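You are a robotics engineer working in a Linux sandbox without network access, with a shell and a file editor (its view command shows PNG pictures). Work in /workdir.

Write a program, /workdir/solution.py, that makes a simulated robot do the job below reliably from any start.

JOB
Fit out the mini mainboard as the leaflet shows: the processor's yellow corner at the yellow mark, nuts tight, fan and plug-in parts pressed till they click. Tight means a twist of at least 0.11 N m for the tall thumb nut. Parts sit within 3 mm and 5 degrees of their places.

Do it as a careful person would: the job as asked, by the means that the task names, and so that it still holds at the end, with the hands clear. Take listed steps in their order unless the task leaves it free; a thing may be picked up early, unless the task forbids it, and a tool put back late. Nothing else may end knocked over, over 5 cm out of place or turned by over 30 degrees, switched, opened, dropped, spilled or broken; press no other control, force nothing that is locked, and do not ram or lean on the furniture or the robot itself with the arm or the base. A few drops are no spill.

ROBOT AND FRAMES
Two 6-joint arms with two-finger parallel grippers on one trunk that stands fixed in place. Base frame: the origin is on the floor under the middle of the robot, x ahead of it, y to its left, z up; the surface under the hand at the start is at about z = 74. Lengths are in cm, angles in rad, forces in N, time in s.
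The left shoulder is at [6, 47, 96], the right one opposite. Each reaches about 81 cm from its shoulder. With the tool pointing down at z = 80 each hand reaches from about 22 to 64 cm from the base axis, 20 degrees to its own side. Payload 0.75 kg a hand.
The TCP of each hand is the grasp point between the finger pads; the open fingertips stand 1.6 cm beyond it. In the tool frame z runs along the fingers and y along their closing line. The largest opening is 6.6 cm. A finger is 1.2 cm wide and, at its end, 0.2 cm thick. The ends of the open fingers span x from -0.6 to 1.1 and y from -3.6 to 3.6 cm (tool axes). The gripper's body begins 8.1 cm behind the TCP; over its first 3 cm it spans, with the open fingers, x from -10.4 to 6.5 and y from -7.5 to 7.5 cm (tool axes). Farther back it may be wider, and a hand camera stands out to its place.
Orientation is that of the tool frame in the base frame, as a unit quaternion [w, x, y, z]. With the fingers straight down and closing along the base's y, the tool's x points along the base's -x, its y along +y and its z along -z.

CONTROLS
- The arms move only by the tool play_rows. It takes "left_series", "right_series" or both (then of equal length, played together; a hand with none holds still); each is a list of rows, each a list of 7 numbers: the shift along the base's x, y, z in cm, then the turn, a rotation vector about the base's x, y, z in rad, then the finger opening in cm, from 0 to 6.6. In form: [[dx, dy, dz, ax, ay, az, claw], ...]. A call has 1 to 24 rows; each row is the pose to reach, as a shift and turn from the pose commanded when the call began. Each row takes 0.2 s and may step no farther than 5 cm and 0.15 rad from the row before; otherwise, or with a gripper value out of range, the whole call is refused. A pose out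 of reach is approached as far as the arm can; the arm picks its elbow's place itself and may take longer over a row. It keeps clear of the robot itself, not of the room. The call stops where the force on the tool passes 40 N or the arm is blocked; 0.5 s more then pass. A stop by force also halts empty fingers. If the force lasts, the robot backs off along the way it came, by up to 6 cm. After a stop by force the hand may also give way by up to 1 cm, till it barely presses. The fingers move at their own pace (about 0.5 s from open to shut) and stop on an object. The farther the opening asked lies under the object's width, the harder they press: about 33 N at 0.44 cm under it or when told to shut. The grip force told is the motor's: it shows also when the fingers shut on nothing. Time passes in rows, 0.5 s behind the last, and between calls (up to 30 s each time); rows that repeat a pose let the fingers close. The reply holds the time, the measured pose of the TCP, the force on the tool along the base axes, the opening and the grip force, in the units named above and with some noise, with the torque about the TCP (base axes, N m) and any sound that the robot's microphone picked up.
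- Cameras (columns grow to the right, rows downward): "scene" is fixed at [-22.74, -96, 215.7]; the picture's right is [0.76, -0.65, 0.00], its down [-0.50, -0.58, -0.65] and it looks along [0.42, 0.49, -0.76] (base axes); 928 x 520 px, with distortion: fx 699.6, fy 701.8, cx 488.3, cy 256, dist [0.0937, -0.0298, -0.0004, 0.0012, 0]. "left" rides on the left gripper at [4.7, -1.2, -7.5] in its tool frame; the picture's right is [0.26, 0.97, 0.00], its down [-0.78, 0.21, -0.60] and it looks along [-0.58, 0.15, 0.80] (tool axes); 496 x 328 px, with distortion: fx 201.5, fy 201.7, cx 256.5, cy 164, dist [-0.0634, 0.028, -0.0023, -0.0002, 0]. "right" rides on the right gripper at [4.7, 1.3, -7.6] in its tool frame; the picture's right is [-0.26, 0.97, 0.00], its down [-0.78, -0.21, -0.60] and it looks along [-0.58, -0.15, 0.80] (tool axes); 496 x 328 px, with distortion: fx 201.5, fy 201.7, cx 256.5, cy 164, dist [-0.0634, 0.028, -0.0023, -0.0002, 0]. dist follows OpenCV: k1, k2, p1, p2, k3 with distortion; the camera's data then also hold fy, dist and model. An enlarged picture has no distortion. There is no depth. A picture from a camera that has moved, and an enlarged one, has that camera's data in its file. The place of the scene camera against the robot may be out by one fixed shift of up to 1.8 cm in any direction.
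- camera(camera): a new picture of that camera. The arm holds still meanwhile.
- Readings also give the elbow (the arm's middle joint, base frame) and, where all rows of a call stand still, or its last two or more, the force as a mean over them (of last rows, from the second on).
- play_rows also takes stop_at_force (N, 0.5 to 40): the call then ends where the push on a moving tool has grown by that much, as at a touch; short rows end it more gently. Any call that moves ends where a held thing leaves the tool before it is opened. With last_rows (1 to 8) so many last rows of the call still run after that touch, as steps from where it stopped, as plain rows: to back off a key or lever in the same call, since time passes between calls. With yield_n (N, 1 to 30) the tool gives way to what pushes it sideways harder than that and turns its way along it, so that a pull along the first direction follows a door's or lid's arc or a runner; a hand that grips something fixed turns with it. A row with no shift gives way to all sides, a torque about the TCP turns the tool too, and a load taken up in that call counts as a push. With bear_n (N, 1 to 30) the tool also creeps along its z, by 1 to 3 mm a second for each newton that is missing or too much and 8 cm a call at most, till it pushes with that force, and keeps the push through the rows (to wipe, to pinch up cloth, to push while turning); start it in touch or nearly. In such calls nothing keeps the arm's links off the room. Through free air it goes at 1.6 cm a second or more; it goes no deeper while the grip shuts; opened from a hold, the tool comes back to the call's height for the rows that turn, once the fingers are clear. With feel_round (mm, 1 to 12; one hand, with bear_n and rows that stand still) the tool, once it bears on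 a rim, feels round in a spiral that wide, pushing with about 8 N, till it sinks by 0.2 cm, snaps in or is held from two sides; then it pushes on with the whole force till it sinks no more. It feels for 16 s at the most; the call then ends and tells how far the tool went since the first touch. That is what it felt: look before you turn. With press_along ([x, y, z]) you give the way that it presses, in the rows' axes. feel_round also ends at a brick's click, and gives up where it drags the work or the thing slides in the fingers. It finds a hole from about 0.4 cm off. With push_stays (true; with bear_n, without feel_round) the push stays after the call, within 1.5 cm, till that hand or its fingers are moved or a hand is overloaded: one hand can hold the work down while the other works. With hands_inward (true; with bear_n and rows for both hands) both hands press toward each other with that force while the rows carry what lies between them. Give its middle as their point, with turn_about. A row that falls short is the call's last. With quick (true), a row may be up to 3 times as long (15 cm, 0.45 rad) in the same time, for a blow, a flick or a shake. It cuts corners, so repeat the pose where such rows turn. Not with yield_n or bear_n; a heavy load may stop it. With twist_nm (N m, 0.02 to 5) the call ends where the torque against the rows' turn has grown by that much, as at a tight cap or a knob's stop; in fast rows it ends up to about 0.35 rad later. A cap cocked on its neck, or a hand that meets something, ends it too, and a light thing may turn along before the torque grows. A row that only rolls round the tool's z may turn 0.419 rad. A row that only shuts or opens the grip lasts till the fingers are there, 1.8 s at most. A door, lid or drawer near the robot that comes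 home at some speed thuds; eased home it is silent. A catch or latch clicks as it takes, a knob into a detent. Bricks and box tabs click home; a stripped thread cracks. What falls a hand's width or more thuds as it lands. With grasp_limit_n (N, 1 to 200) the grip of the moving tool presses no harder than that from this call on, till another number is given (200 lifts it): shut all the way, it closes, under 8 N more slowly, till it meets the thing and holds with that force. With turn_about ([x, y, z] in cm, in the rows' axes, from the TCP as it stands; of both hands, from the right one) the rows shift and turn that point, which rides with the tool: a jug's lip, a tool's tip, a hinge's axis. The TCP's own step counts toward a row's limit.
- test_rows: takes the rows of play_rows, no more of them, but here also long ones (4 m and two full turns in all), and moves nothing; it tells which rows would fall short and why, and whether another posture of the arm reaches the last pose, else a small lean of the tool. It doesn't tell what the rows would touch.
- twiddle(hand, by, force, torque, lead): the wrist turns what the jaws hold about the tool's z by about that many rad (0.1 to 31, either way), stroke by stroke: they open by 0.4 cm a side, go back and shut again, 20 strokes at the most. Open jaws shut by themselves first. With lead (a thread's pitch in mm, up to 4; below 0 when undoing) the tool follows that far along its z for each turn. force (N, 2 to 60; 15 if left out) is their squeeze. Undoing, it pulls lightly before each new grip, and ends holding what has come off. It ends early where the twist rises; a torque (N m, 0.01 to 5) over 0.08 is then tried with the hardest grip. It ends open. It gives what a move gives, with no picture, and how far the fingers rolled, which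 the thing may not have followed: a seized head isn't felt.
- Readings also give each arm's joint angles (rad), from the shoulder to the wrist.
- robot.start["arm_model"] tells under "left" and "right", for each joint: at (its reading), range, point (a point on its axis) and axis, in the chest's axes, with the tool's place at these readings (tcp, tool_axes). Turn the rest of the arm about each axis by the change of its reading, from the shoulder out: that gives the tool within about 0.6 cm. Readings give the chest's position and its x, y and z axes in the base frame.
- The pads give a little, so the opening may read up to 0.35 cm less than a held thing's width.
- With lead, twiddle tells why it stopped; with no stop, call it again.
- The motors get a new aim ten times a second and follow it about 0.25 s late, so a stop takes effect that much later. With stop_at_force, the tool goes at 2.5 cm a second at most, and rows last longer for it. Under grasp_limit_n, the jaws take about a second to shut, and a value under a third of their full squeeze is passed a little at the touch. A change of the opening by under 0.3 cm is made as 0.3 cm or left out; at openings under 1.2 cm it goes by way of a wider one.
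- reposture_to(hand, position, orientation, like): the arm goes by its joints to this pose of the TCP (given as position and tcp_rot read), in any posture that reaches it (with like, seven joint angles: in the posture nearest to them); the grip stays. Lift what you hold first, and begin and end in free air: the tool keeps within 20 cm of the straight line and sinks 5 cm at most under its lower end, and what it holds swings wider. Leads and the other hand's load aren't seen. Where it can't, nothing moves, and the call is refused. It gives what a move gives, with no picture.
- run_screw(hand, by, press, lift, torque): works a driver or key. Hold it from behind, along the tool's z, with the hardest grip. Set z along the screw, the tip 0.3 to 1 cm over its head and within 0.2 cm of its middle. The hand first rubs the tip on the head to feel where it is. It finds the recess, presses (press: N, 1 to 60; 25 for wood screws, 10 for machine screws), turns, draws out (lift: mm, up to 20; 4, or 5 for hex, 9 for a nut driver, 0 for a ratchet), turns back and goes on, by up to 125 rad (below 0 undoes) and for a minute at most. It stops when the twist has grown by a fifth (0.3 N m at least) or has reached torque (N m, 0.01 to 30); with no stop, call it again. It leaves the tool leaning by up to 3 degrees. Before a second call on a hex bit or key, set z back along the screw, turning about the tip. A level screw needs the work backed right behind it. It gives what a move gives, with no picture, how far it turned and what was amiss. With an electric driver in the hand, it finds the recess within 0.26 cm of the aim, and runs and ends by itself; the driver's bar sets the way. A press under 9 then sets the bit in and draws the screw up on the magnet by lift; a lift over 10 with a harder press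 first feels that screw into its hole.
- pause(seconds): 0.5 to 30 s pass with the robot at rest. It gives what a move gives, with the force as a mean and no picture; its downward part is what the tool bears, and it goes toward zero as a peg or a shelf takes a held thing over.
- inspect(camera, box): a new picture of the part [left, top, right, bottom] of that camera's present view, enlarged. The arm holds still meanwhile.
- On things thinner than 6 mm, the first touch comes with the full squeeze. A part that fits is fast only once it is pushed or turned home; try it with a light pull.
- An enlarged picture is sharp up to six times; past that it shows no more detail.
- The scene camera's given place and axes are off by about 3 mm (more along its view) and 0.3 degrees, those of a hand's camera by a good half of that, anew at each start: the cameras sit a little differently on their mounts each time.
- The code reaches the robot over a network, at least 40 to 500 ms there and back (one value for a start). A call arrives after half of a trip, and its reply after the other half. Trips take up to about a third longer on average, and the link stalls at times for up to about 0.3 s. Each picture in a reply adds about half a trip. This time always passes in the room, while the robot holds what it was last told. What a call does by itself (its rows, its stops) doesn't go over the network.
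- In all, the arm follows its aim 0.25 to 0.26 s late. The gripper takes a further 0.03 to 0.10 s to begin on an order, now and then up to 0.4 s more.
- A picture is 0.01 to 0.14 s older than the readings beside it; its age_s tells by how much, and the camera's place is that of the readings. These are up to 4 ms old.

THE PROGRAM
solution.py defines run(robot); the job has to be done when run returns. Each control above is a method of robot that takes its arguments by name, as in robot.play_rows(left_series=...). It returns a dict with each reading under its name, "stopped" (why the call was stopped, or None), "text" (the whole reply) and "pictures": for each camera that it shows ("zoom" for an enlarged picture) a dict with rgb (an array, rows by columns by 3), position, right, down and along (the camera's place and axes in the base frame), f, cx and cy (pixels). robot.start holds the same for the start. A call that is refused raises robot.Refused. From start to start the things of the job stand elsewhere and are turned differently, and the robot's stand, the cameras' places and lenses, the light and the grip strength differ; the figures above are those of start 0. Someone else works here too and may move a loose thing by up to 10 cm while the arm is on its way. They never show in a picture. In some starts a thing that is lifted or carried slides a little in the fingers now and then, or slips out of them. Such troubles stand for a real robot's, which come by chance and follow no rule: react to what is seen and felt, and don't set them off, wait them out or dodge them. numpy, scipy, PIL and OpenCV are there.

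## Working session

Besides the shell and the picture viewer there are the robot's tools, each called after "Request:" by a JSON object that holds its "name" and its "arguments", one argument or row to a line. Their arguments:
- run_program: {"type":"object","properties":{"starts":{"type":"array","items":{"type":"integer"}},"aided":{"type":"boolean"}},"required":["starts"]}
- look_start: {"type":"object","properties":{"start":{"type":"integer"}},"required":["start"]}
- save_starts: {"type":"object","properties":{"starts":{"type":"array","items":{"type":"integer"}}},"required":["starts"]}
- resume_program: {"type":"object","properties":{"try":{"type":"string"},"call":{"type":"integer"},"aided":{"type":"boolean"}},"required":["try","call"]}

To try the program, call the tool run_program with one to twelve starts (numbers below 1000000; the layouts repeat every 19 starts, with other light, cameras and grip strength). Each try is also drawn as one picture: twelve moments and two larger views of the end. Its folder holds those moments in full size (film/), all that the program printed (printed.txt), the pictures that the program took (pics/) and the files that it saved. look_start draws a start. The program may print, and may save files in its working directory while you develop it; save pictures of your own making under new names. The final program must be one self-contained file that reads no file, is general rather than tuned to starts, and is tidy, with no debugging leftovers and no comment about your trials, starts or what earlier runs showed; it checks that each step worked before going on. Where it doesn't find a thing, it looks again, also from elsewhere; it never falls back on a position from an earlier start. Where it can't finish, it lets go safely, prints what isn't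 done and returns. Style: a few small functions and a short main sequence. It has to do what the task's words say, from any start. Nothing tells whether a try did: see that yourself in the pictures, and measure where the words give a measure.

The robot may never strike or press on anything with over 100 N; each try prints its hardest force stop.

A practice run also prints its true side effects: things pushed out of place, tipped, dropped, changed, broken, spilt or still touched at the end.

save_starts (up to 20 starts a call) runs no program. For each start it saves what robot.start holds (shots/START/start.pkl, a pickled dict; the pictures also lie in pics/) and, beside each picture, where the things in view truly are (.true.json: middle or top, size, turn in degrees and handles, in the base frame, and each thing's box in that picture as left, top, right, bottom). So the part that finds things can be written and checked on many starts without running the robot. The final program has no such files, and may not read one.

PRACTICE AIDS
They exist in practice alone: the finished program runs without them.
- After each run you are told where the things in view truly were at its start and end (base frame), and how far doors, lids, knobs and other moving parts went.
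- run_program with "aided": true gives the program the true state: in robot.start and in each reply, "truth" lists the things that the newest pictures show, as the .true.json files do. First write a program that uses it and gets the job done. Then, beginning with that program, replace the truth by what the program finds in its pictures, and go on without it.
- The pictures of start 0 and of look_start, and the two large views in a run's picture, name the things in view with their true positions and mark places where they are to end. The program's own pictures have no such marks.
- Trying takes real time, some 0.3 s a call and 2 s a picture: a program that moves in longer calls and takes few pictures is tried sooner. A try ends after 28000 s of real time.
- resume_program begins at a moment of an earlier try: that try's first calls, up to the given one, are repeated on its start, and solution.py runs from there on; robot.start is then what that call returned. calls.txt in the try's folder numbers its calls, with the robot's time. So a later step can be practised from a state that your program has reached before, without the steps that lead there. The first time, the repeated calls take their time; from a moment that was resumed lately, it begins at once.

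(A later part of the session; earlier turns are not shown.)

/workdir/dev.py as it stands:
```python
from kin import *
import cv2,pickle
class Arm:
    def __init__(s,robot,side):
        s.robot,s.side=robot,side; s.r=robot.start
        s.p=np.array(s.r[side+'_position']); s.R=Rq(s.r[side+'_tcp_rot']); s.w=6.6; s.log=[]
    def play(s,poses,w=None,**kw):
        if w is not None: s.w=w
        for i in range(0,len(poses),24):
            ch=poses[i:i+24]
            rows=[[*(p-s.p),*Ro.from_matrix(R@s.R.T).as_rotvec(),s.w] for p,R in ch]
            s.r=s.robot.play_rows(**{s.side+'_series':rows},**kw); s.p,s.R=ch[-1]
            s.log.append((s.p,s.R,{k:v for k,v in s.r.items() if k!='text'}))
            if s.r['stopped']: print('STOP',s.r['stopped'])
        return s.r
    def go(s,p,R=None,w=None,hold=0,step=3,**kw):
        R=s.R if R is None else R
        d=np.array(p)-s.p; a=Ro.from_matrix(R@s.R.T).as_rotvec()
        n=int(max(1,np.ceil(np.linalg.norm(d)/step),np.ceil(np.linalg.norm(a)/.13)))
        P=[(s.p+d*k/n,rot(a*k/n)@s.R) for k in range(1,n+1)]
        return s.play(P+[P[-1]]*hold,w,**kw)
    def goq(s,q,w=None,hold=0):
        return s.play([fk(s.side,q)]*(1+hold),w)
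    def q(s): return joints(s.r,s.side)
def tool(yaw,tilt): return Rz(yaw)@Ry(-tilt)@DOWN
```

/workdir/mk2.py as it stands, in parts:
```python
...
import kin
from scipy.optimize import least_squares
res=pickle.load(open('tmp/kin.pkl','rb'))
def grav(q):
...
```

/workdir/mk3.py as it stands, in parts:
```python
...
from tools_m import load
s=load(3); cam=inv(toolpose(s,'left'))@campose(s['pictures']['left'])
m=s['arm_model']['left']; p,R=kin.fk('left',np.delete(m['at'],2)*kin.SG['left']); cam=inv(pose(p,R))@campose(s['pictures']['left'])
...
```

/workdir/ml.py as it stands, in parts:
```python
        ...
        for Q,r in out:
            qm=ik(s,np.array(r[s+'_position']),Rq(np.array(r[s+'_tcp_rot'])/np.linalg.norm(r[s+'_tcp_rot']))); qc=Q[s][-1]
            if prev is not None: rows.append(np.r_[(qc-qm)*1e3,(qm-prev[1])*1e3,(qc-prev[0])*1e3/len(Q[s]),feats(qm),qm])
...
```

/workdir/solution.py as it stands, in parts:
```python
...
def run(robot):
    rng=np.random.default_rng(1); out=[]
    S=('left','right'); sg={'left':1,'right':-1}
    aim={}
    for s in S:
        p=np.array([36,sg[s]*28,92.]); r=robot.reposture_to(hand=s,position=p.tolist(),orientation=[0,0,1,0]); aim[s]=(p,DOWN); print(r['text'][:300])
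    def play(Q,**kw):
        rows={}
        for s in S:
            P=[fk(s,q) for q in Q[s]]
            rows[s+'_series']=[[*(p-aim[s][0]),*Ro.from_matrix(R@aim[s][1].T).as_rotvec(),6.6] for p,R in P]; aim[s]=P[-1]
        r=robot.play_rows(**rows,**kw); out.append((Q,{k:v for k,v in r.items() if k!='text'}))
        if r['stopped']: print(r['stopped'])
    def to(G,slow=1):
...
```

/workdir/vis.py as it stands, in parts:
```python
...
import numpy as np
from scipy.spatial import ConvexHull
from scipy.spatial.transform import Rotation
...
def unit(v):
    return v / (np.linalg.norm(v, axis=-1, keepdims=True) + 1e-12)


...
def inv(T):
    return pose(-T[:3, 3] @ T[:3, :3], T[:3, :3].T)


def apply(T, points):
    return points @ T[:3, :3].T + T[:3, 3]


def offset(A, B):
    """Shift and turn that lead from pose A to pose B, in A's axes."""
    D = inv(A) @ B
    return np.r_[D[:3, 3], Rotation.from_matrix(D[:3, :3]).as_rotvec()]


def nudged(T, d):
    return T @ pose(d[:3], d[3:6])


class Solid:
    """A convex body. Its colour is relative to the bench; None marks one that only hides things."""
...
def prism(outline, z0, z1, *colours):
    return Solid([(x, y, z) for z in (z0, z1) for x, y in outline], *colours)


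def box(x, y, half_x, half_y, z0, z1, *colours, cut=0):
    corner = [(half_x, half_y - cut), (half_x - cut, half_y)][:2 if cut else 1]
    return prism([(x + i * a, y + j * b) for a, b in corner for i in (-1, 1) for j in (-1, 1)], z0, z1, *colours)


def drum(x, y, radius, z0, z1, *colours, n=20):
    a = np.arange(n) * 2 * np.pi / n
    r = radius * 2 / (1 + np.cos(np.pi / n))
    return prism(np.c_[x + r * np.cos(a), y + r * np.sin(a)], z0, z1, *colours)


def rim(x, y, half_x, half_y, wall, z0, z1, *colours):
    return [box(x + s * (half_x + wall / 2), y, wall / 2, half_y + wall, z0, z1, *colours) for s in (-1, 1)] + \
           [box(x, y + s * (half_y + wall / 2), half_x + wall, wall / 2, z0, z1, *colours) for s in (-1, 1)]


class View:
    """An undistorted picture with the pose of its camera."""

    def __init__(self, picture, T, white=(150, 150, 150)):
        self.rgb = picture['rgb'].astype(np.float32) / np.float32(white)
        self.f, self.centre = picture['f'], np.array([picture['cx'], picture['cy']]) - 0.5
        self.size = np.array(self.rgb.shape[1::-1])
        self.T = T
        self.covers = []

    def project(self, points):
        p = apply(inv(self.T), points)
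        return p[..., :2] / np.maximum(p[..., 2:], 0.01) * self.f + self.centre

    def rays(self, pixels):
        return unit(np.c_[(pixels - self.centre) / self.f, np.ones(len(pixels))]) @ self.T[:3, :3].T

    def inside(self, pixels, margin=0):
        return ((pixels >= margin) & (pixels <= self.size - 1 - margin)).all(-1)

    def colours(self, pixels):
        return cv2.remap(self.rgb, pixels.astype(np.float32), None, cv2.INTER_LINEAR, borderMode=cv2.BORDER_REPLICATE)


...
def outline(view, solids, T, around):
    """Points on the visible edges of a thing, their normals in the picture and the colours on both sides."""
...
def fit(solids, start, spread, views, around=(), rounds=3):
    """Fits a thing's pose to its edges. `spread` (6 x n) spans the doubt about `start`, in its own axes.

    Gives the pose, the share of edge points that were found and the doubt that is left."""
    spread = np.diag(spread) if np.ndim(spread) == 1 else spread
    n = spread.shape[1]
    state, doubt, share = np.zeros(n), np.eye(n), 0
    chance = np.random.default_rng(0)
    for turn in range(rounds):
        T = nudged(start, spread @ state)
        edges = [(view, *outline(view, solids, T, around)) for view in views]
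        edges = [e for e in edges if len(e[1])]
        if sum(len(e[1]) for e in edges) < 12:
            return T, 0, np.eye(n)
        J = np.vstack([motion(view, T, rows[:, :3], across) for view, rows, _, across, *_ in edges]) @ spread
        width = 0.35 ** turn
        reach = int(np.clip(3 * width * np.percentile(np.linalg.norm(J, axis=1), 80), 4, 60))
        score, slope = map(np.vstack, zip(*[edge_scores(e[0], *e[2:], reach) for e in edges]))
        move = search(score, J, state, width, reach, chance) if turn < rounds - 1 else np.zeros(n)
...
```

```bash
cd /workdir && mkdir -p src
python3 - <<'EOF'
s=open('/workdir/vis.py').read()
i=s.index('class View:')
open('/workdir/src/1_geometry.py','w').write(s[:i])
open('/workdir/src/2_vision.py','w').write(s[i:])
EOF
cat > src/3_shapes.py <<'EOF'
TABLE = 74.0
GREEN, WHITE, DARK, BLACK = (.41, .6, .47), (1.42, 1.39, 1.37), (.44, .45, .46), (.2, .2, .2)
YELLOW, WOOD, METAL, DULL = (1.5, 1.35, .6), (1., .76, .52), (1.15, 1.13, 1.1), (.62, .62, .62)
CORNERS = [(-1, -1), (-1, 1), (1, 1), (1, -1)]
SOCKET = np.array([-2.2, 1.2])
STUDS = [SOCKET + 3.75 * np.array(corner) for corner in CORNERS]
SLOTS = (4.95, 7.25)


def mark(x, y, leg, z):
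    return prism([(x, y), (x + leg, y), (x, y + leg)], z, z + .005, YELLOW)


def board_shape():
    z, mirror = 1.06, (.22, .37, .29)
    shape = [box(0, 0, 9.3, 9.3, 0, .3, DARK, (.28, .28, .28), cut=.4), box(0, 0, 8.5, 8.5, .9, z, GREEN, cut=.1),
             mark(-5.3, -1.15, .92, z), box(5.9, -7.76, 1.5, .45, z, 2.14, WHITE, DULL),
             box(*SOCKET, 1.92, 1.92, z, 1.2, WHITE), box(*SOCKET, 1.75, 1.75, z, 1.21, (1.05, .88, .46)),
             *rim(*SOCKET, 1.92, 1.92, .2, z, 1.41, WHITE, DULL), box(2.6, -6.2, 1.55, 1.55, z, 1.44, WHITE, DULL),
             box(-7.2, 1.2, 1.04, 1.64, z, 1.44, (.35, .35, .36), BLACK),
             box(-3.6, -6.2, 4.24, 1.34, z, 1.44, (.35, .35, .36), BLACK)]
    for x in SLOTS:
        shape += [box(x, .8, .3, 6.7, z, 1.75, (.24, .24, .24), (.13, .13, .13))]
        shape += [box(x, .8 + end, .4, .25, z, 1.95, WHITE, DULL) for end in (-6.95, 6.95)]
    for x, half, top in (-6.6, .78, 2.45), (-4.5, .73, 2.53), (-2.4, .78, 1.75), (-.2, .73, 2.53), (2, .58, 2.03):
        shape += [box(x, 7.65, half, .85, z, top, METAL, mirror)]
    shape += [drum(-4.4 + .8 * k, 5.8, .27, z, 1.87, METAL, mirror, n=10) for k in range(6)]
    shape += [drum(8 * i, 8 * j, .24, z, 1.25, METAL, n=10) for i, j in CORNERS]
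    return shape + [drum(*stud, .2, z, 3.85, METAL, DULL, n=10) for stud in STUDS]


def cooler_shape():
    shape = [box(0, 0, 2.68, 2.58, 0, .7, (.3, .3, .3), DULL)]
    shape += [box(x, 0, .07, 2.58, .7, 2.72, METAL, (.5, .5, .5)) for x in np.linspace(-2.61, 2.61, 14)]
    for i, j in CORNERS:
        x, y = (i + j) / 2, (i - j) / 2
        shape += [box(2.645 * x, 2.645 * y, .087 + 1.3 * abs(y), .087 + 1.3 * abs(x), 2.4, 3.02, METAL, DULL),
                  drum(3.75 * i, 3.75 * j, .69, .46, .62, METAL, DULL),
                  drum(3.75 * i, 3.75 * j, .25, .62, .625, (.4, .4, .4), n=12),
                  prism([(i * (a + s), j * (a - s)) for a in (2, 3.45) for s in (-.34, .34)], .46, .619, METAL, DULL)]
    return shape


def finger_shape(width, grow=0, colour=(.18, .18, .18)):
    """Both fingers in the tool frame; `grow` thickens them."""
    levels = [(1.82 + grow, .57, .1, .14), (-3.6, 1.75, .39, 2.3), (-4.8, 2.58, .64, 2.6), (-5.33, 2.6, .64, 2.6),
              (-7.6, 1.73, .81, 2.48)]
    rings = [[(.21 + i * (half + grow), y, z) for i in (-1, 1) for y in (inner - grow, outer + grow)]
             for z, half, inner, outer in levels]
    return [Solid((np.vstack(part) + Y * width / 2) * (1, side, 1), colour, colour)
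            for part in (rings[:2], rings[1:]) for side in (-1, 1)]


BENCH = ([box(0, 0, 300, 300, -1, 0, (1, 1, 1))], pose(Z * TABLE))
BOARD = board_shape()
SHAPES = {
    'processor': [box(0, 0, 1.88, 1.88, 0, .14, GREEN), box(0, 0, 1.58, 1.58, .14, .58, METAL, (.5, .62, .52), cut=.1),
                  mark(-1.42, -1.42, 1.28, .58)],
    'heat sink': [box(0, 0, 1.3, 1.3, 0, .45, (.3, .2, .05), (.68, .54, .2))]
    + [box(x, 0, .065, 1.3, .45, 1.7, (.95, .76, .3), (.55, .42, .15)) for x in np.linspace(-1.235, 1.235, 8)],
    'drive': [box(0, 0, 4, 1.1, 0, .3, (.22, .33, .27)), box(0, 0, 3.7, 1.1, .3, .55, (.1, .18, .4), (.17, .3, .6))]
    + [box(0, y, 3.7, .06, .55, 1.2, (.35, .55, 1.), (.17, .3, .6)) for y in np.linspace(-1.04, 1.04, 6)],
    'radio': [box(0, 0, .8, 1.4, 0, .6, (.66, .5, .9), (.38, .29, .52)),
              box(0, 0, .7, 1.1, .6, 1.25, (.66, .5, .9), (.38, .29, .52)), box(0, 0, .5, .81, 1.25, 1.255, (1.28,) * 3)],
    'spacer': [drum(0, 0, .6, 0, 1.2, (1.46, .85, .43), (.72, .42, .24)),
               drum(0, 0, .235, -.005, 1.205, (.47, .19, .06), (.47, .19, .06), n=12)],
    'cooler': cooler_shape(),
    'nut': [drum(0, 0, .54, 0, 2.1, (.27, .27, .29), BLACK), drum(0, 0, .99, 2.1, 3.3, (.33, .34, .38), BLACK)],
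    'fan': [box(0, 0, 2.5, 2.5, 0, 1.18, (.32, .31, .32), BLACK, cut=.26), drum(0, 0, 2.3, 1.18, 1.185),
            drum(0, 0, .85, 1.18, 1.2, (1.2, 1.2, 1.2))],
    'memory': [box(0, 0, .08, 6.65, 0, .6, (1., .8, .4)), box(0, 0, .35, 6.65, .6, 3.3, (1.09, .31, .37), (.56, .17, .16))],
}


EOF
cat > src/4_hand.py <<'EOF'
SHOULDERS = {'left': np.array([6, 47, 96.]), 'right': np.array([6, -47, 96.])}
UPPER_ARM, FOREARM, WRIST = np.array([5.955, 0, 30]), 30, 19.98
OPEN = 6.6


def spin(axis, angle):
    return Rotation.from_rotvec(np.multiply.outer(angle, axis)).as_matrix()


def forward(side, q):
    """Tool pose for six joint angles."""
    R = spin(Z, q[0]) @ spin(Y, q[1])
    elbow = SHOULDERS[side] + R @ UPPER_ARM
    R = R @ spin(Y, q[2] - np.pi / 2)
    tool = R @ spin(X, q[3]) @ spin(Y, q[4]) @ spin(X, q[5]) @ spin(Y, np.pi / 2)
    return pose(elbow + FOREARM * R[:, 0] + WRIST * tool[:, 2], tool)


def inverse(side, T):
    """Joint angles for one or many tool poses."""
    x, y, z = (T[..., :3, 3] - WRIST * T[..., :3, 2] - SHOULDERS[side]).T
    out, upper, crook = np.hypot(x, y), np.linalg.norm(UPPER_ARM), np.arctan2(UPPER_ARM[0], UPPER_ARM[2])
    bend = np.arccos(np.clip((out ** 2 + z ** 2 - upper ** 2 - FOREARM ** 2) / (2 * upper * FOREARM), -1, 1))
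    swing = np.arctan2(y, x)
    lift = np.arctan2(out, z) - np.arctan2(FOREARM * np.sin(bend), upper + FOREARM * np.cos(bend)) - crook
    M = spin(Y, np.pi / 2 - lift - bend - crook) @ spin(Z, -swing) @ T[..., :3, :3] @ spin(Y, -np.pi / 2)
    return np.stack([swing, lift, bend + crook, np.arctan2(M[..., 1, 0], -M[..., 2, 0]),
                     np.arccos(np.clip(M[..., 0, 0], -1, 1)), np.arctan2(M[..., 0, 1], M[..., 0, 2])], -1)


def lag(q, way):
    """How far the soft joints rest behind their command, after moving in the given directions."""
    load, lean = np.sin(q[1] + .196), np.cos(q[1] + q[2] + q[4] - np.pi / 2)
    return (way * (5, 6.3 + 10.4 * load, 8, 3, 1.7, 5) - np.array([0, 7.1 + 19.6 * load, 10, 0, 6 * lean, 0])) / 1000


def upright(at, yaw=0., lean=0.):
    """A tool pose that points down and leans towards the direction `yaw`."""
    return pose(at, spin(Z, yaw) @ spin(Y, np.pi - lean))


def shifted(T, by):
    return pose(by) @ T


def camera_pose(picture):
    axes = np.array([picture['right'], picture['down'], picture['along']]).T
    return pose(picture['position'], Rotation.from_matrix(axes).as_matrix())


class Hand:
    """One arm with its gripper and camera. Poses are true ones; `offsets` leads from the motors' readings to them."""

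    def __init__(self, robot, side):
        self.robot, self.side = robot, side
        self.offsets, self.opening, self.white = np.zeros(6), OPEN, np.array([150., 150., 150.])
        self.note(robot.start)
        self.lens = robot.start['pictures'][side]
        self.given_mount = self.mount = inv(self.read) @ camera_pose(self.lens)
        self.aim, self.wanted = self.read, self.q

    def note(self, reply):
        w, x, y, z = reply[self.side + '_tcp_rot']
        self.read = pose(reply[self.side + '_position'], Rotation.from_quat([x, y, z, w]).as_matrix())
        self.q = inverse(self.side, self.read)
        self.width, self.reply = reply[self.side + '_width'], reply
        self.force = np.array(reply.get(self.side + '_mean force', reply[self.side + '_force']))
        if reply['stopped']:
            self.aim, self.wanted = self.read, self.q

    def true(self, q):
        return forward(self.side, q + self.offsets)

    def joints(self, T):
        return inverse(self.side, T) - self.offsets

    @property
    def pose(self):
        return self.true(self.q)

    def play(self, path, **how):
        """Follows joint angles, one set a row, and makes up for the joints' lag. Tells whether it was stopped."""
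        behind = [self.q, self.q, *path]
        aims = [forward(self.side, q + lag(q, np.clip((q - old) / .003, -1, 1))) for q, old in zip(path, behind)]
        for first in range(0, len(aims), 24):
            chunk = aims[first:first + 24]
            self.wanted = path[first + len(chunk) - 1]
            if self.send(chunk, **how):
                return True
        return False

    def send(self, aims, **how):
        rows = [[*(T[:3, 3] - self.aim[:3, 3]), *Rotation.from_matrix(T[:3, :3] @ self.aim[:3, :3].T).as_rotvec(),
                 self.opening] for T in aims]
        self.aim = aims[-1]
        self.note(self.robot.play_rows(**{self.side + '_series': np.round(rows, 5).tolist()}, **how))
        return bool(self.reply['stopped'])

    def go(self, T, step=2.5, **how):
        """Moves the tool along a straight line."""
        start = self.true(self.wanted)
        d = offset(start, T)
        n = int(max(np.linalg.norm(d[:3]) / step, np.linalg.norm(d[3:]) / .09)) + 1
        return self.play([self.joints(nudged(start, d * k / n)) for k in range(1, n + 1)], **how)

    def swing(self, T):
        """Moves by the joints; afterwards the commanded pose is known exactly."""
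        self.wanted = self.joints(T)
        self.aim = forward(self.side, self.wanted + lag(self.wanted, np.sign(self.wanted - self.q)))
        x, y, z, w = Rotation.from_matrix(self.aim[:3, :3]).as_quat()
        like = np.insert(self.wanted * ((-1, 1, 1, -1, 1, -1) if self.side == 'left' else 1), 2, 0)
        self.note(self.robot.reposture_to(hand=self.side, position=self.aim[:3, 3].tolist(), orientation=[w, x, y, z],
                                          like=like.tolist()))

    def grip(self, opening, **how):
        self.opening = float(np.clip(opening, 0, OPEN))
        self.send([self.aim] * 3, **how)

    def look(self, points=None):
        """A view from the hand's camera, enlarged to frame the given points."""
        size = np.array(self.lens['rgb'].shape[1::-1])
        low, high = size * 0, size
        if points is not None:
            p = apply(inv(self.pose @ self.mount), points)
            p = np.clip(p[:, :2] / np.maximum(p[:, 2:], .1), -1.3, 1.3)
            square = (p ** 2).sum(1, keepdims=True)
            p = p * (1 + self.lens['dist'][0] * square + self.lens['dist'][1] * square ** 2)
            p = p * self.lens['f'] + (self.lens['cx'], self.lens['cy'])
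            span = size * np.clip((np.ptp(p, axis=0) / size).max() * 1.1, 1 / 6, 1)
            low = np.clip((p.min(0) + p.max(0) - span) / 2, 0, size - span)
            high = low + span
        picture = self.robot.inspect(camera=self.side, box=[int(v) for v in (*low, *high)])['pictures']['zoom']
        self.q = inverse(self.side, camera_pose(picture) @ inv(self.given_mount))
        view = View(picture, self.pose @ self.mount, self.white)
        view.q, view.covers = self.q, [(finger_shape(self.width, .08, None), self.pose)]
        return view


EOF
cat > build.py <<'EOF'
import sys,glob
parts=[open(f).read() for f in sorted(glob.glob('/workdir/src/[0-9]*.py'))]
core=''.join(p.rstrip('\n')+'\n\n\n' for p in parts).rstrip('\n')+'\n'
open('/workdir/core.py','w').write(core)
extra=''.join('\n\n'+open(f).read() for f in (['/workdir/devkit.py']+sys.argv[1:] if sys.argv[1:] else []))
open('/workdir/solution.py','w').write(core+extra)
EOF
cat > devkit.py <<'EOF'
import pickle as _pk, sys as _sys, time as _time, os as _os, re as _re
np.set_printoptions(suppress=True, linewidth=200, precision=2)
NAMES = {'green mainboard': 'board', 'processor': 'processor', 'low cooler': 'cooler', 'orange spacer': 'spacer', 'tall thumb nut': 'nut',
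         'red memory module': 'memory', 'small fan': 'fan', 'blue drive': 'drive', 'gold heat sink': 'heat sink', 'purple radio module': 'radio'}
class Proxy:
    def __init__(s, robot, n=0):
        s.r, s.n, s.start, s.Refused, s.truth, s.log = robot, n, robot.start, robot.Refused, robot.start.get('truth'), []
    def __getattr__(s, name):
        f = getattr(s.r, name)
        def call(**kw):
            r = f(**kw); s.n += 1
            if r.get('truth'): s.truth = r['truth']
            s.log.append((s.n, name, kw, {k: v for k, v in r.items() if k != 'pictures'}))
            return r
        return call
def extra(reply):
    return ' | '.join(l for l in reply['text'].split('\n') if not _re.match(r'(left_|right_|chest |time)', l) and l.strip())[:400]
def true_pose(t):
    return pose([*t['centre'][:2], t['foot_top_z'][0]], Z * np.radians(t['yaw']))
def truth_of(robot, kind):
    return [t for t in robot.truth if NAMES[t['name']] == kind]
def draw(view, solids, T, around=(), s=1, im=None, col=(255, 0, 255)):
    if im is None: im = cv2.resize(np.clip(view.rgb * 150, 0, 255).astype('uint8'), None, fx=s, fy=s, interpolation=cv2.INTER_CUBIC)
    rows, px, ac, a, b = outline(view, solids, T, around)
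    for p in (px + .5) * s - .5: cv2.circle(im, (int(p[0] * 16), int(p[1] * 16)), 10, col, -1, cv2.LINE_AA, 4)
    return im
def save(ims, name='tmp/a.png', n=3):
    h = max(i.shape[0] for i in ims); w = max(i.shape[1] for i in ims)
    ims = [np.pad(i, ((0, h - i.shape[0]), (0, w - i.shape[1]), (0, 0))) for i in ims]
    while len(ims) % n: ims.append(ims[0] * 0)
    cv2.imwrite(name, np.vstack([np.hstack(ims[i:i + n]) for i in range(0, len(ims), n)])[..., ::-1])
def raw(view): return np.clip(view.rgb * 150, 0, 255).astype('uint8')
class _P(_pk.Pickler):
    def persistent_id(s, o): return 'robot' if isinstance(o, Proxy) else None
class _U(_pk.Unpickler):
    robot = None
    def persistent_load(s, i): return s.robot
    def find_class(s, m, n): return globals()[n] if n in globals() and not m.startswith(('numpy', 'scipy', 'builtins')) else super().find_class(m, n)
def dump(o, name):
    with open(name, 'wb') as f: _P(f).dump(o)
def undump(name, robot=None):
    u = _U(open(name, 'rb')); u.robot = robot; return u.load()
EOF
cat > src/5_calibrate.py <<'EOF'
def bench_grey(rgb):
    pixels = rgb.reshape(-1, 3).astype(float)
    grey = (np.ptp(pixels, axis=1) < .22 * pixels.max(1)) & (pixels.max(1) > 80) & (pixels.max(1) < 215)
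    return np.median(pixels[grey], 0)


def fit_mount(hand):
    """Finds the camera's true place on the gripper from the fingers, at three openings."""
    views, sky = [], ([box(0, 0, 900, 900, 30, 31, (1, 1, 1), (1, 1, 1))], np.eye(4))
    for opening in (1.5, 4, OPEN):
        hand.grip(opening)
        view = hand.look(apply(hand.pose, np.array([[0, y, z] for y in (-4.2, 4.2) for z in (-2.5, 2.5)])))
        view.T, view.covers, view.shape = hand.given_mount, [], finger_shape(hand.width)
        views.append(view)
    T, share, _ = fit(None, np.eye(4), np.array([.2, .2, .2, .004, .004, .004]), views, [sky], rounds=4)
    hand.mount = inv(T) @ hand.given_mount
    return share


def fit_offsets(hands, sightings, board):
    """Finds the joint offsets of the arms and the board's pose that explain all sightings of the board."""
    def place(x):
        return nudged(board, np.r_[x[0], x[1], 0, 0, 0, x[2]])

    def misfit(x):
        rows = [x[:3] / (5, 5, .2), x[3:] / .04]
        for hand, q, seen in sightings:
            tool = forward(hand.side, q + x[3:].reshape(-1, 6)[hands.index(hand)])
            rows.append(offset(tool, place(x) @ inv(seen)) / (.06, .06, .06, .004, .004, .004))
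        return np.concatenate(rows)

    x = least_squares(misfit, np.zeros(3 + 6 * len(hands)), loss='soft_l1', f_scale=3).x
    for hand, offsets in zip(hands, x[3:].reshape(-1, 6)):
        hand.offsets = offsets
    return place(x), misfit(x)[3 + 6 * len(hands):].reshape(-1, 6)


EOF
python3 - <<'EOF'
s=open('/workdir/src/1_geometry.py').read()
s=s.replace("from scipy.spatial import ConvexHull","from scipy.optimize import least_squares\nfrom scipy.spatial import ConvexHull")
open('/workdir/src/1_geometry.py','w').write(s)
s=open('/workdir/src/2_vision.py').read()
s=s.replace("outline(view, solids, T, around)) for view in views","outline(view, solids or view.shape, T, around)) for view in views")
open('/workdir/src/2_vision.py','w').write(s)
EOF
cat > e1.py <<'EOF'
def spread_about(T, pivot, shift, turn):
    """doubt of a thing at T when the viewer is shifted/turned about pivot"""
    A = inv(T) @ pivot; R = A[:3, :3]; S = np.zeros((6, 6))
    S[:3, :3] = R * shift; S[3:, 3:] = R * turn; S[:3, 3:] = np.cross(A[:3, 3], R.T).T * turn
    return S
def corners(solids, T): return apply(T, np.vstack([s.corners for s in solids]))
def aimed(hand, target, yaw, lean, dist):
    T = upright((0, 0, 0), yaw, lean); eye = T @ hand.mount
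    look = unit(eye[:3, 2] - .3 * eye[:3, 1])
    return shifted(T, target - look * dist - eye[:3, 3])
def calibrate(robot):
    hands = [Hand(robot, s) for s in ('left', 'right')]
    board = true_pose(truth_of(robot, 'board')[0]); sightings = []
    park = {h: upright([36, 34 * np.sign(SHOULDERS[h.side][1]), 92]) for h in hands}
    for h in hands: h.swing(park[h])
    for h in hands:
        h.white = bench_grey(h.look().rgb * h.white); sh = fit_mount(h); print(h.side, 'white', h.white, 'fingers', round(sh, 2), offset(h.given_mount, h.mount) * [1, 1, 1, 57, 57, 57])
        az = np.arctan2(*(board[:3, 3] - SHOULDERS[h.side])[1::-1]); first = True
        for dyaw, lean, dist in ((0, .2, 27), (.7, .1, 24), (-.7, .1, 24), (-.5, .3, 20), (.4, .3, 20), (0, 0, 19), (1.3, -.1, 21), (-1.3, -.1, 21)):
            T = aimed(h, board[:3, 3] + Z, az + dyaw, lean, dist)
            T[2, 3] = max(T[2, 3], 83)
            if h.joints(T)[1] > 1.1: print('skip'); continue
            h.swing(T); v = h.look(corners(BOARD[:1], board))
            n = len([s for s in sightings if s[0] is h])
            B, sh, _ = fit(BOARD, board, spread_about(board, h.pose, *((.9, .05), (.4, .02))[n > 1]), [v], [(BENCH[0], board)], rounds=6)
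            if sh > .5: sightings.append((h, v.q, inv(h.pose) @ B))
            board, res = fit_offsets(hands, sightings, board); print(round(sh, 2), end=' ')
        h.swing(park[h])
    print('\nboard', board[:3, 3], [np.degrees(h.offsets) for h in hands]); print(np.sqrt((res ** 2).mean(0)) * [.6, .6, .6, 4, 4, 4], 'mm mrad')
    return hands, board, park, sightings
def run(robot):
    robot = Proxy(robot)
    hands, board, park, sightings = calibrate(robot)
    dump((hands, board, park, robot.n, sightings), 'cal.pkl'); print('call', robot.n)
    for h, at in zip(hands, ([42, 30], [48, -40])):
        h.grip(0)
        for yaw, lean in ((0, 0), (0, .5), (0, -.4), (1.2, .3)):
            T = upright([*at, 79], yaw, lean); h.swing(shifted(T, Z * 4)); h.go(T, 1)
            e0 = h.pose[:3, 3] - T[:3, 3]
            st = h.go(shifted(T, -Z * 4.8), .5, stop_at_force=6); z1 = h.pose[2, 3]; f = h.force; tx = extra(h.reply)
            h.go(shifted(h.pose, -Z * .5), .3); P = h.pose
            print(h.side, yaw, lean, 'err', e0, st, 'z', round(z1, 2), round(P[2, 3], 2), 'tips', apply(P, np.array([[.21 - .57, 0, 1.82], [.21 + .57, 0, 1.82]]))[:, 2] - 74, f, h.force, round(h.width, 2))
            h.go(shifted(T, Z * 3))
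        print(tx)
EOF
python3 build.py e1.py && python3 -c "import solution"
```

```text
(no output)
```

Request:
{"name": "run_program", "arguments": {
  "starts": [5,3],
  "aided": true
}}

```text
start 5: the program crashed; ended at 37 s after 34 calls; force stops 0; side effects: none; picture: runs/012_start5/film.png
truly, at the start (base frame, cm): green mainboard middle [48.6, -1.4, 76.0], turned -90.0 degrees; processor middle [35.6, 12.4, 75.7], turned -78.0 degrees; low cooler middle [51.6, 15.7, 75.5], turned -86.0 degrees; orange spacer middle [43.4, 18.7, 74.6], turned -144.0 degrees; orange spacer middle [47.7, 29.0, 74.6], turned -48.0 degrees; orange spacer middle [36.9, 23.3, 74.6], turned 134.0 degrees; tall thumb nut middle [56.2, -17.3, 76.4], turned -90.0 degrees; tall thumb nut middle [52.2, -21.2, 75.0], turned 25.0 degrees; tall thumb nut middle [51.6, -26.6, 74.9], turned 146.0 degrees; tall thumb nut middle [52.5, -32.1, 75.0], turned 122.0 degrees; red memory module middle [41.6, -19.4, 76.2], turned -79.0 degrees; red memory module middle [42.4, -23.6, 76.2], turned -79.0 degrees; small fan middle [48.2, 35.8, 74.6], turned 42.0 degrees; blue drive middle [38.9, -39.3, 74.6], turned -115.0 degrees; gold heat sink middle [65.3, -30.6, 74.8], turned 19.0 degrees; purple radio module middle [39.2, -31.1, 74.7], turned -161.0 degrees
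truly, at the end (base frame, cm): green mainboard middle [48.6, -1.4, 76.0], turned -90.0 degrees; processor middle [35.6, 12.4, 75.7], turned -78.0 degrees; low cooler middle [51.6, 15.7, 75.5], turned -86.0 degrees; orange spacer middle [43.4, 18.7, 74.6], turned -144.0 degrees; orange spacer middle [47.7, 29.0, 74.6], turned -48.0 degrees; orange spacer middle [36.9, 23.3, 74.6], turned 134.0 degrees; orange spacer middle [56.8, 32.1, 74.6], turned 65.0 degrees; tall thumb nut middle [52.2, -21.2, 75.0], turned 25.0 degrees; tall thumb nut middle [51.6, -26.6, 74.9], turned 146.0 degrees; tall thumb nut middle [52.5, -32.1, 75.0], turned 122.0 degrees; red memory module middle [41.6, -19.4, 76.2], turned -79.0 degrees; red memory module middle [42.4, -23.6, 76.2], turned -79.0 degrees; small fan middle [48.2, 35.8, 74.6], turned 42.0 degrees; blue drive middle [38.9, -39.3, 74.6], turned -115.0 degrees; gold heat sink middle [65.3, -30.6, 74.8], turned 19.0 degrees; purple radio module middle [39.2, -31.1, 74.7], turned -161.0 degrees
left white [143. 154. 149.] fingers 0.79 [-0.09  0.2  -0.4  -0.13 -0.31 -0.19]
0.85 skip
skip
0.86 0.88 skip
skip
skip
right white [161. 167. 159.] fingers 0.76 [-0.03  0.09 -0.07 -0.06  0.31 -0.05]
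0.79 0.82 0.89 0.88 0.85 skip
skip
skip

board [48.47 -1.27 74.  ] [array([-0.26, -0.02,  0.93,  0.9 , -0.79, -0.39]), array([-0.2 ,  0.41,  0.09,  1.56, -0.32, -1.26])]
[0.88 0.54 0.25 2.97 3.44 2.07] mm mrad
Traceback (most recent call last):
  File "solution.py", line 576, in run
    dump((hands, board, park, robot.n, sightings), 'cal.pkl'); print('call', robot.n)
    ~~~~^^^^^^^^^^^^^^^^^^^^^^^^^^^^^^^^^^^^^^^^^^^^^^^^^^^^^
  File "solution.py", line 538, in dump
    with open(name, 'wb') as f: _P(f).dump(o)
                                ~~~~~~~~~~^^^
_pickle.PicklingError: Can't pickle <class '<run_path>.Hand'>: import of module '<run_path>' failed

start 3: the program crashed; ended at 53 s after 50 calls; force stops 0; side effects: none; picture: runs/012_start3/film.png
truly, at the start (base frame, cm): green mainboard middle [37.5, -0.7, 76.0], turned -84.0 degrees; processor middle [31.1, 18.0, 75.7], turned -71.0 degrees; low cooler middle [41.1, 16.9, 75.5], turned -9.0 degrees; orange spacer middle [24.9, 1.3, 74.6], turned -104.0 degrees; orange spacer middle [24.1, 10.8, 74.6], turned -150.0 degrees; orange spacer middle [31.9, 24.6, 74.6], turned -136.0 degrees; orange spacer middle [29.9, 28.7, 74.6], turned -167.0 degrees; tall thumb nut middle [43.4, -16.9, 75.0], turned -93.0 degrees; tall thumb nut middle [46.2, -22.1, 76.4], turned -90.0 degrees; tall thumb nut middle [52.0, -28.8, 75.0], turned 164.0 degrees; tall thumb nut middle [57.8, -34.0, 75.0], turned 10.0 degrees; red memory module middle [32.8, -16.2, 76.2], turned -86.0 degrees; red memory module middle [33.0, -20.3, 76.2], turned -86.0 degrees; small fan middle [41.8, 27.0, 74.6], turned -61.0 degrees; blue drive middle [28.2, -37.5, 74.6], turned -7.0 degrees; gold heat sink middle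 [53.8, -38.9, 74.8], turned -92.0 degrees
truly, at the end (base frame, cm): green mainboard middle [37.5, -0.7, 76.0], turned -84.0 degrees; processor middle [31.1, 18.0, 75.7], turned -71.0 degrees; low cooler middle [41.1, 16.9, 75.5], turned -9.0 degrees; orange spacer middle [24.9, 1.3, 74.6], turned -104.0 degrees; orange spacer middle [24.1, 10.8, 74.6], turned -150.0 degrees; orange spacer middle [31.9, 24.6, 74.6], turned -136.0 degrees; orange spacer middle [29.9, 28.7, 74.6], turned -167.0 degrees; tall thumb nut middle [43.4, -16.9, 75.0], turned -93.0 degrees; tall thumb nut middle [46.2, -22.1, 76.4], turned -90.0 degrees; tall thumb nut middle [52.0, -28.8, 75.0], turned 164.0 degrees; tall thumb nut middle [57.8, -34.0, 75.0], turned 10.0 degrees; red memory module middle [32.8, -16.2, 76.2], turned -86.0 degrees; red memory module middle [33.0, -20.3, 76.2], turned -86.0 degrees; small fan middle [41.8, 27.0, 74.6], turned -61.0 degrees; blue drive middle [28.2, -37.5, 74.6], turned -7.0 degrees; gold heat sink middle [53.8, -38.9, 74.8], turned -92.0 degrees
left white [192. 199. 185.] fingers 0.74 [ 0.02  0.08  0.01  0.05 -0.19 -0.01]
0.9 0.9 0.87 0.87 0.89 0.9 0.89 0.93 right white [177. 180. 169.] fingers 0.8 [-0.2  -0.04 -0.35  0.26  0.2   0.17]
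0.81 0.71 0.92 0.91 0.85 0.92 0.9 0.92 
board [38.23 -0.63 74.  ] [array([ 1.  ,  0.33, -0.05, -1.64, -0.89, -1.1 ]), array([-2.08,  0.48, -0.31,  4.18, -0.03,  1.91])]
[0.92 0.7  0.61 4.5  3.46 1.38] mm mrad
Traceback (most recent call last):
  File "solution.py", line 576, in run
    dump((hands, board, park, robot.n, sightings), 'cal.pkl'); print('call', robot.n)
    ~~~~^^^^^^^^^^^^^^^^^^^^^^^^^^^^^^^^^^^^^^^^^^^^^^^^^^^^^
  File "solution.py", line 538, in dump
    with open(name, 'wb') as f: _P(f).dump(o)
                                ~~~~~~~~~~^^^
_pickle.PicklingError: Can't pickle <class '<run_path>.Hand'>: import of module '<run_path>' failed
```

```bash
cd /workdir && python3 - <<'EOF'
s=open('devkit.py').read()
s=s.replace("""    def persistent_id(s, o): return 'robot' if isinstance(o, Proxy) else None""","""    def persistent_id(s, o):
        if isinstance(o, Proxy): return 'robot'
        if isinstance(o, type) and globals().get(o.__name__) is o and o.__module__ == Proxy.__module__: return o.__name__""")
s=s.replace("""    def persistent_load(s, i): return s.robot
    def find_class(s, m, n): return globals()[n] if n in globals() and not m.startswith(('numpy', 'scipy', 'builtins')) else super().find_class(m, n)
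""","""    def persistent_load(s, i): return s.robot if i == 'robot' else globals()[i]
""")
open('devkit.py','w').write(s)
s=open('e1.py').read()
s=s.replace("""            T = aimed(h, board[:3, 3] + Z, az + dyaw, lean, dist)
            T[2, 3] = max(T[2, 3], 83)
            if h.joints(T)[1] > 1.1: print('skip'); continue
""","""            T = aimed(h, board[:3, 3] + Z, az + dyaw, lean, dist)
            T[2, 3] = max(T[2, 3], 83)
            while h.joints(T)[1] > 1.05: T = shifted(T, [-np.cos(az), -np.sin(az), 0])
""")
s=s.replace("h.grip(0)","h.grip(0); h.grip(0)")
open('e1.py','w').write(s)
EOF
python3 build.py e1.py
```

```text
(no output)
```

Request:
{"name": "run_program", "arguments": {
  "starts": [5,4],
  "aided": true
}}

```text
start 5: the program ran to its end; ended at 135 s after 94 calls; force stops 0; side effects: none; picture: runs/013_start5/film.png
truly, at the start (base frame, cm): green mainboard middle [48.6, -1.4, 76.0], turned -90.0 degrees; processor middle [35.6, 12.4, 75.7], turned -78.0 degrees; low cooler middle [51.6, 15.7, 75.5], turned -86.0 degrees; orange spacer middle [43.4, 18.7, 74.6], turned -144.0 degrees; orange spacer middle [47.7, 29.0, 74.6], turned -48.0 degrees; orange spacer middle [36.9, 23.3, 74.6], turned 134.0 degrees; tall thumb nut middle [56.2, -17.3, 76.4], turned -90.0 degrees; tall thumb nut middle [52.2, -21.2, 75.0], turned 25.0 degrees; tall thumb nut middle [51.6, -26.6, 74.9], turned 146.0 degrees; tall thumb nut middle [52.5, -32.1, 75.0], turned 122.0 degrees; red memory module middle [41.6, -19.4, 76.2], turned -79.0 degrees; red memory module middle [42.4, -23.6, 76.2], turned -79.0 degrees; small fan middle [48.2, 35.8, 74.6], turned 42.0 degrees; blue drive middle [38.9, -39.3, 74.6], turned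 -115.0 degrees; gold heat sink middle [65.3, -30.6, 74.8], turned 19.0 degrees; purple radio module middle [39.2, -31.1, 74.7], turned -161.0 degrees
truly, at the end (base frame, cm): green mainboard middle [48.6, -1.4, 76.0], turned -90.0 degrees; processor middle [35.6, 12.4, 75.7], turned -78.0 degrees; low cooler middle [51.6, 15.7, 75.5], turned -86.0 degrees; orange spacer middle [43.4, 18.7, 74.6], turned -144.0 degrees; orange spacer middle [47.7, 29.0, 74.6], turned -48.0 degrees; orange spacer middle [36.9, 23.3, 74.6], turned 134.0 degrees; orange spacer middle [56.8, 32.1, 74.6], turned 65.0 degrees; tall thumb nut middle [56.2, -17.3, 76.4], turned -90.0 degrees; tall thumb nut middle [52.2, -21.2, 75.0], turned 25.0 degrees; tall thumb nut middle [51.6, -26.6, 74.9], turned 146.0 degrees; red memory module middle [41.6, -19.4, 76.2], turned -79.0 degrees; red memory module middle [42.4, -23.6, 76.2], turned -79.0 degrees; small fan middle [48.2, 35.8, 74.6], turned 42.0 degrees; blue drive middle [38.9, -39.3, 74.6], turned -115.0 degrees; gold heat sink middle [65.3, -30.6, 74.8], turned 19.0 degrees; purple radio module middle [39.2, -31.1, 74.7], turned -161.0 degrees
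left white [143. 154. 149.] fingers 0.78 [-0.09  0.2  -0.4  -0.14 -0.29 -0.18]
0.87 0.89 0.86 0.85 0.87 0.9 0.93 0.88 right white [173. 178. 170.] fingers 0.75 [-0.03  0.09 -0.08 -0.06  0.3  -0.06]
0.79 0.82 0.89 0.88 0.83 0.86 0.75 0.93 
board [48.89 -1.31 74.  ] [array([-0.  ,  0.59, -0.18,  0.88, -0.35, -0.46]), array([-0.62,  0.82, -0.63,  1.75, -0.15, -2.15])]
[0.88 0.51 0.26 3.7  3.58 1.64] mm mrad
call 50
left 0 0 err [-0.01  0.06  0.09] True z 75.27 75.5 tips [-0.31 -0.33] [-0.2 -0.3  2.5] [-3.1  0.2  1.6] 0.0
left 0 0.5 err [-0.01 -0.01 -0.03] True z 75.53 75.64 tips [ 0.24 -0.33] [-0.4 -0.2  2.5] [-1.4  1.1  2.2] 0.0
left 0 -0.4 err [0.04 0.   0.11] True z 75.18 75.32 tips [-0.5  -0.08] [-0.8  0.   2.5] [-2.5  1.3  0.7] 0.0
left 1.2 0.3 err [-0.03 -0.07  0.03] True z 75.47 75.51 tips [-0.12 -0.46] [-1.2  0.   3.4] [-1.2  1.2  0.7] 0.0
left joints allow a turn about the tool's z of: [5.061, -0.873] | stopped in row 10 (left hand): the force on the tool changed by as much as was asked; the commanded pose now lies on the row's line, as far along as the tool got
right 0 0 err [ 0.12 -0.02  0.09] True z 75.23 75.35 tips [-0.47 -0.48] [ 0.  -0.1  1.9] [-2.3  0.2  0.8] 0.0
right 0 0.5 err [0.1  0.05 0.14] True z 75.51 75.74 tips [ 0.35 -0.23] [-0.6 -0.3  0.2] [-2.  -0.3  2. ] 0.0
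right 0 -0.4 err [-0.05  0.05 -0.05] True z 75.17 75.16 tips [-0.66 -0.22] [-0.1 -0.1  1.1] [-3.8 -0.4 -0.2] 0.0
right 1.2 0.3 err [ 0.04 -0.05 -0.05] True z 75.4 75.54 tips [-0.08 -0.43] [-1.8 -0.1  6. ] [-3.6 -0.2  1.5] 0.0
right joints allow a turn about the tool's z of: [4.538, -1.396] | stopped in row 10 (right hand): the force on the tool changed by as much as was asked; the commanded pose now lies on the row's line, as far along as the tool got

start 4: the program ran to its end; ended at 140 s after 94 calls; force stops 0; side effects: none; picture: runs/013_start4/film.png
truly, at the start (base frame, cm): green mainboard middle [40.8, 2.9, 76.0], turned -92.0 degrees; processor middle [30.9, 19.0, 75.7], turned -93.0 degrees; low cooler middle [46.3, 20.5, 75.5], turned -86.0 degrees; orange spacer middle [46.1, 35.7, 74.6], turned -87.0 degrees; orange spacer middle [36.5, 41.0, 74.6], turned -29.0 degrees; orange spacer middle [60.6, 30.0, 74.6], turned 125.0 degrees; orange spacer middle [38.3, 16.4, 74.6], turned -101.0 degrees; tall thumb nut middle [46.2, -10.0, 75.0], turned -21.0 degrees; tall thumb nut middle [49.3, -15.5, 75.3], turned 130.0 degrees; tall thumb nut middle [68.8, -22.3, 75.0], turned -33.0 degrees; tall thumb nut middle [50.5, -32.6, 75.0], turned 174.0 degrees; red memory module middle [35.7, -9.8, 76.2], turned -92.0 degrees; red memory module middle [35.6, -14.0, 76.2], turned -92.0 degrees; small fan middle [37.3, 34.9, 74.6], turned -148.0 degrees; blue drive middle [33.8, -25.6, 74.6], turned -75.0 degrees; gold heat sink middle [28.1, -21.5, 74.8], turned -44.0 degrees
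truly, at the end (base frame, cm): green mainboard middle [40.8, 2.9, 76.0], turned -92.0 degrees; processor middle [30.9, 19.0, 75.7], turned -93.0 degrees; low cooler middle [46.3, 20.5, 75.5], turned -86.0 degrees; orange spacer middle [46.1, 35.7, 74.6], turned -87.0 degrees; orange spacer middle [36.5, 41.0, 74.6], turned -29.0 degrees; orange spacer middle [60.6, 30.0, 74.6], turned 125.0 degrees; orange spacer middle [38.3, 16.4, 74.6], turned -101.0 degrees; tall thumb nut middle [46.2, -10.0, 75.0], turned -21.0 degrees; tall thumb nut middle [49.3, -15.5, 75.3], turned 130.0 degrees; tall thumb nut middle [68.8, -22.3, 75.0], turned -33.0 degrees; tall thumb nut middle [50.5, -32.6, 75.0], turned 174.0 degrees; red memory module middle [35.7, -9.8, 76.2], turned -92.0 degrees; red memory module middle [35.6, -14.0, 76.2], turned -92.0 degrees; small fan middle [37.3, 34.9, 74.6], turned -148.0 degrees; blue drive middle [33.8, -25.6, 74.6], turned -75.0 degrees; gold heat sink middle [28.1, -21.5, 74.8], turned -44.0 degrees
left white [185. 189. 183.] fingers 0.8 [ 0.02  0.07 -0.16 -0.11 -0.28  0.04]
0.87 0.89 0.85 0.86 0.88 0.9 0.9 0.92 right white [184. 192. 186.] fingers 0.77 [ 0.05  0.14 -0.07 -0.17  0.3  -0.01]
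0.78 0.72 0.92 0.88 0.83 0.85 0.82 0.89 
board [40.68  2.85 74.  ] [array([-0.71,  0.38,  0.11,  1.64, -0.49, -2.16]), array([ 0.89,  0.76, -0.17, -3.03,  0.15,  2.09])]
[0.73 0.5  0.46 3.81 3.38 1.52] mm mrad
call 50
left 0 0 err [ 0.14 -0.04  0.07] True z 75.3 75.33 tips [-0.49 -0.5 ] [-0.1 -0.2  1.7] [-4.1  2.   4.4] 0.0
left 0 0.5 err [ 0.1  -0.23 -0.  ] True z 75.5 75.69 tips [ 0.29 -0.28] [ 1.7 -0.1  1.3] [-1.9  1.3  1.7] 0.0
left 0 -0.4 err [-0.01  0.07  0.09] True z 75.22 75.22 tips [-0.61 -0.17] [-0.9  0.6  1.1] [-2.8  1.5  1.1] 0.0
left 1.2 0.3 err [ 0.08 -0.19  0.07] True z 75.49 75.64 tips [ 0.01 -0.33] [-1.5  0.4 -0.5] [-3.   1.8  1. ] 0.0
left joints allow a turn about the tool's z of: [5.061, -0.873] | stopped in row 10 (left hand): the force on the tool changed by as much as was asked; the commanded pose now lies on the row's line, as far along as the tool got
right 0 0 err [-0.01  0.14  0.11] True z 75.04 75.06 tips [-0.76 -0.77] [0.  0.7 2.8] [-3.3  0.2  2.3] 0.0
right 0 0.5 err [0.2  0.15 0.16] True z 75.4 75.63 tips [ 0.23 -0.34] [2.7 0.2 2.9] [-2.2 -0.8  1.5] 0.0
right 0 -0.4 err [0.13 0.   0.12] True z 74.99 75.21 tips [-0.61 -0.19] [-0.1 -0.2  1.2] [-2.6 -1.   1.2] 0.0
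right 1.2 0.3 err [ 0.04  0.   -0.02] True z 75.21 75.47 tips [-0.15 -0.5 ] [-0.8  0.4  4.2] [-1.2 -0.2  1.8] 0.0
right joints allow a turn about the tool's z of: [4.538, -1.396] | stopped in row 10 (right hand): the force on the tool changed by as much as was asked; the commanded pose now lies on the row's line, as far along as the tool got
```

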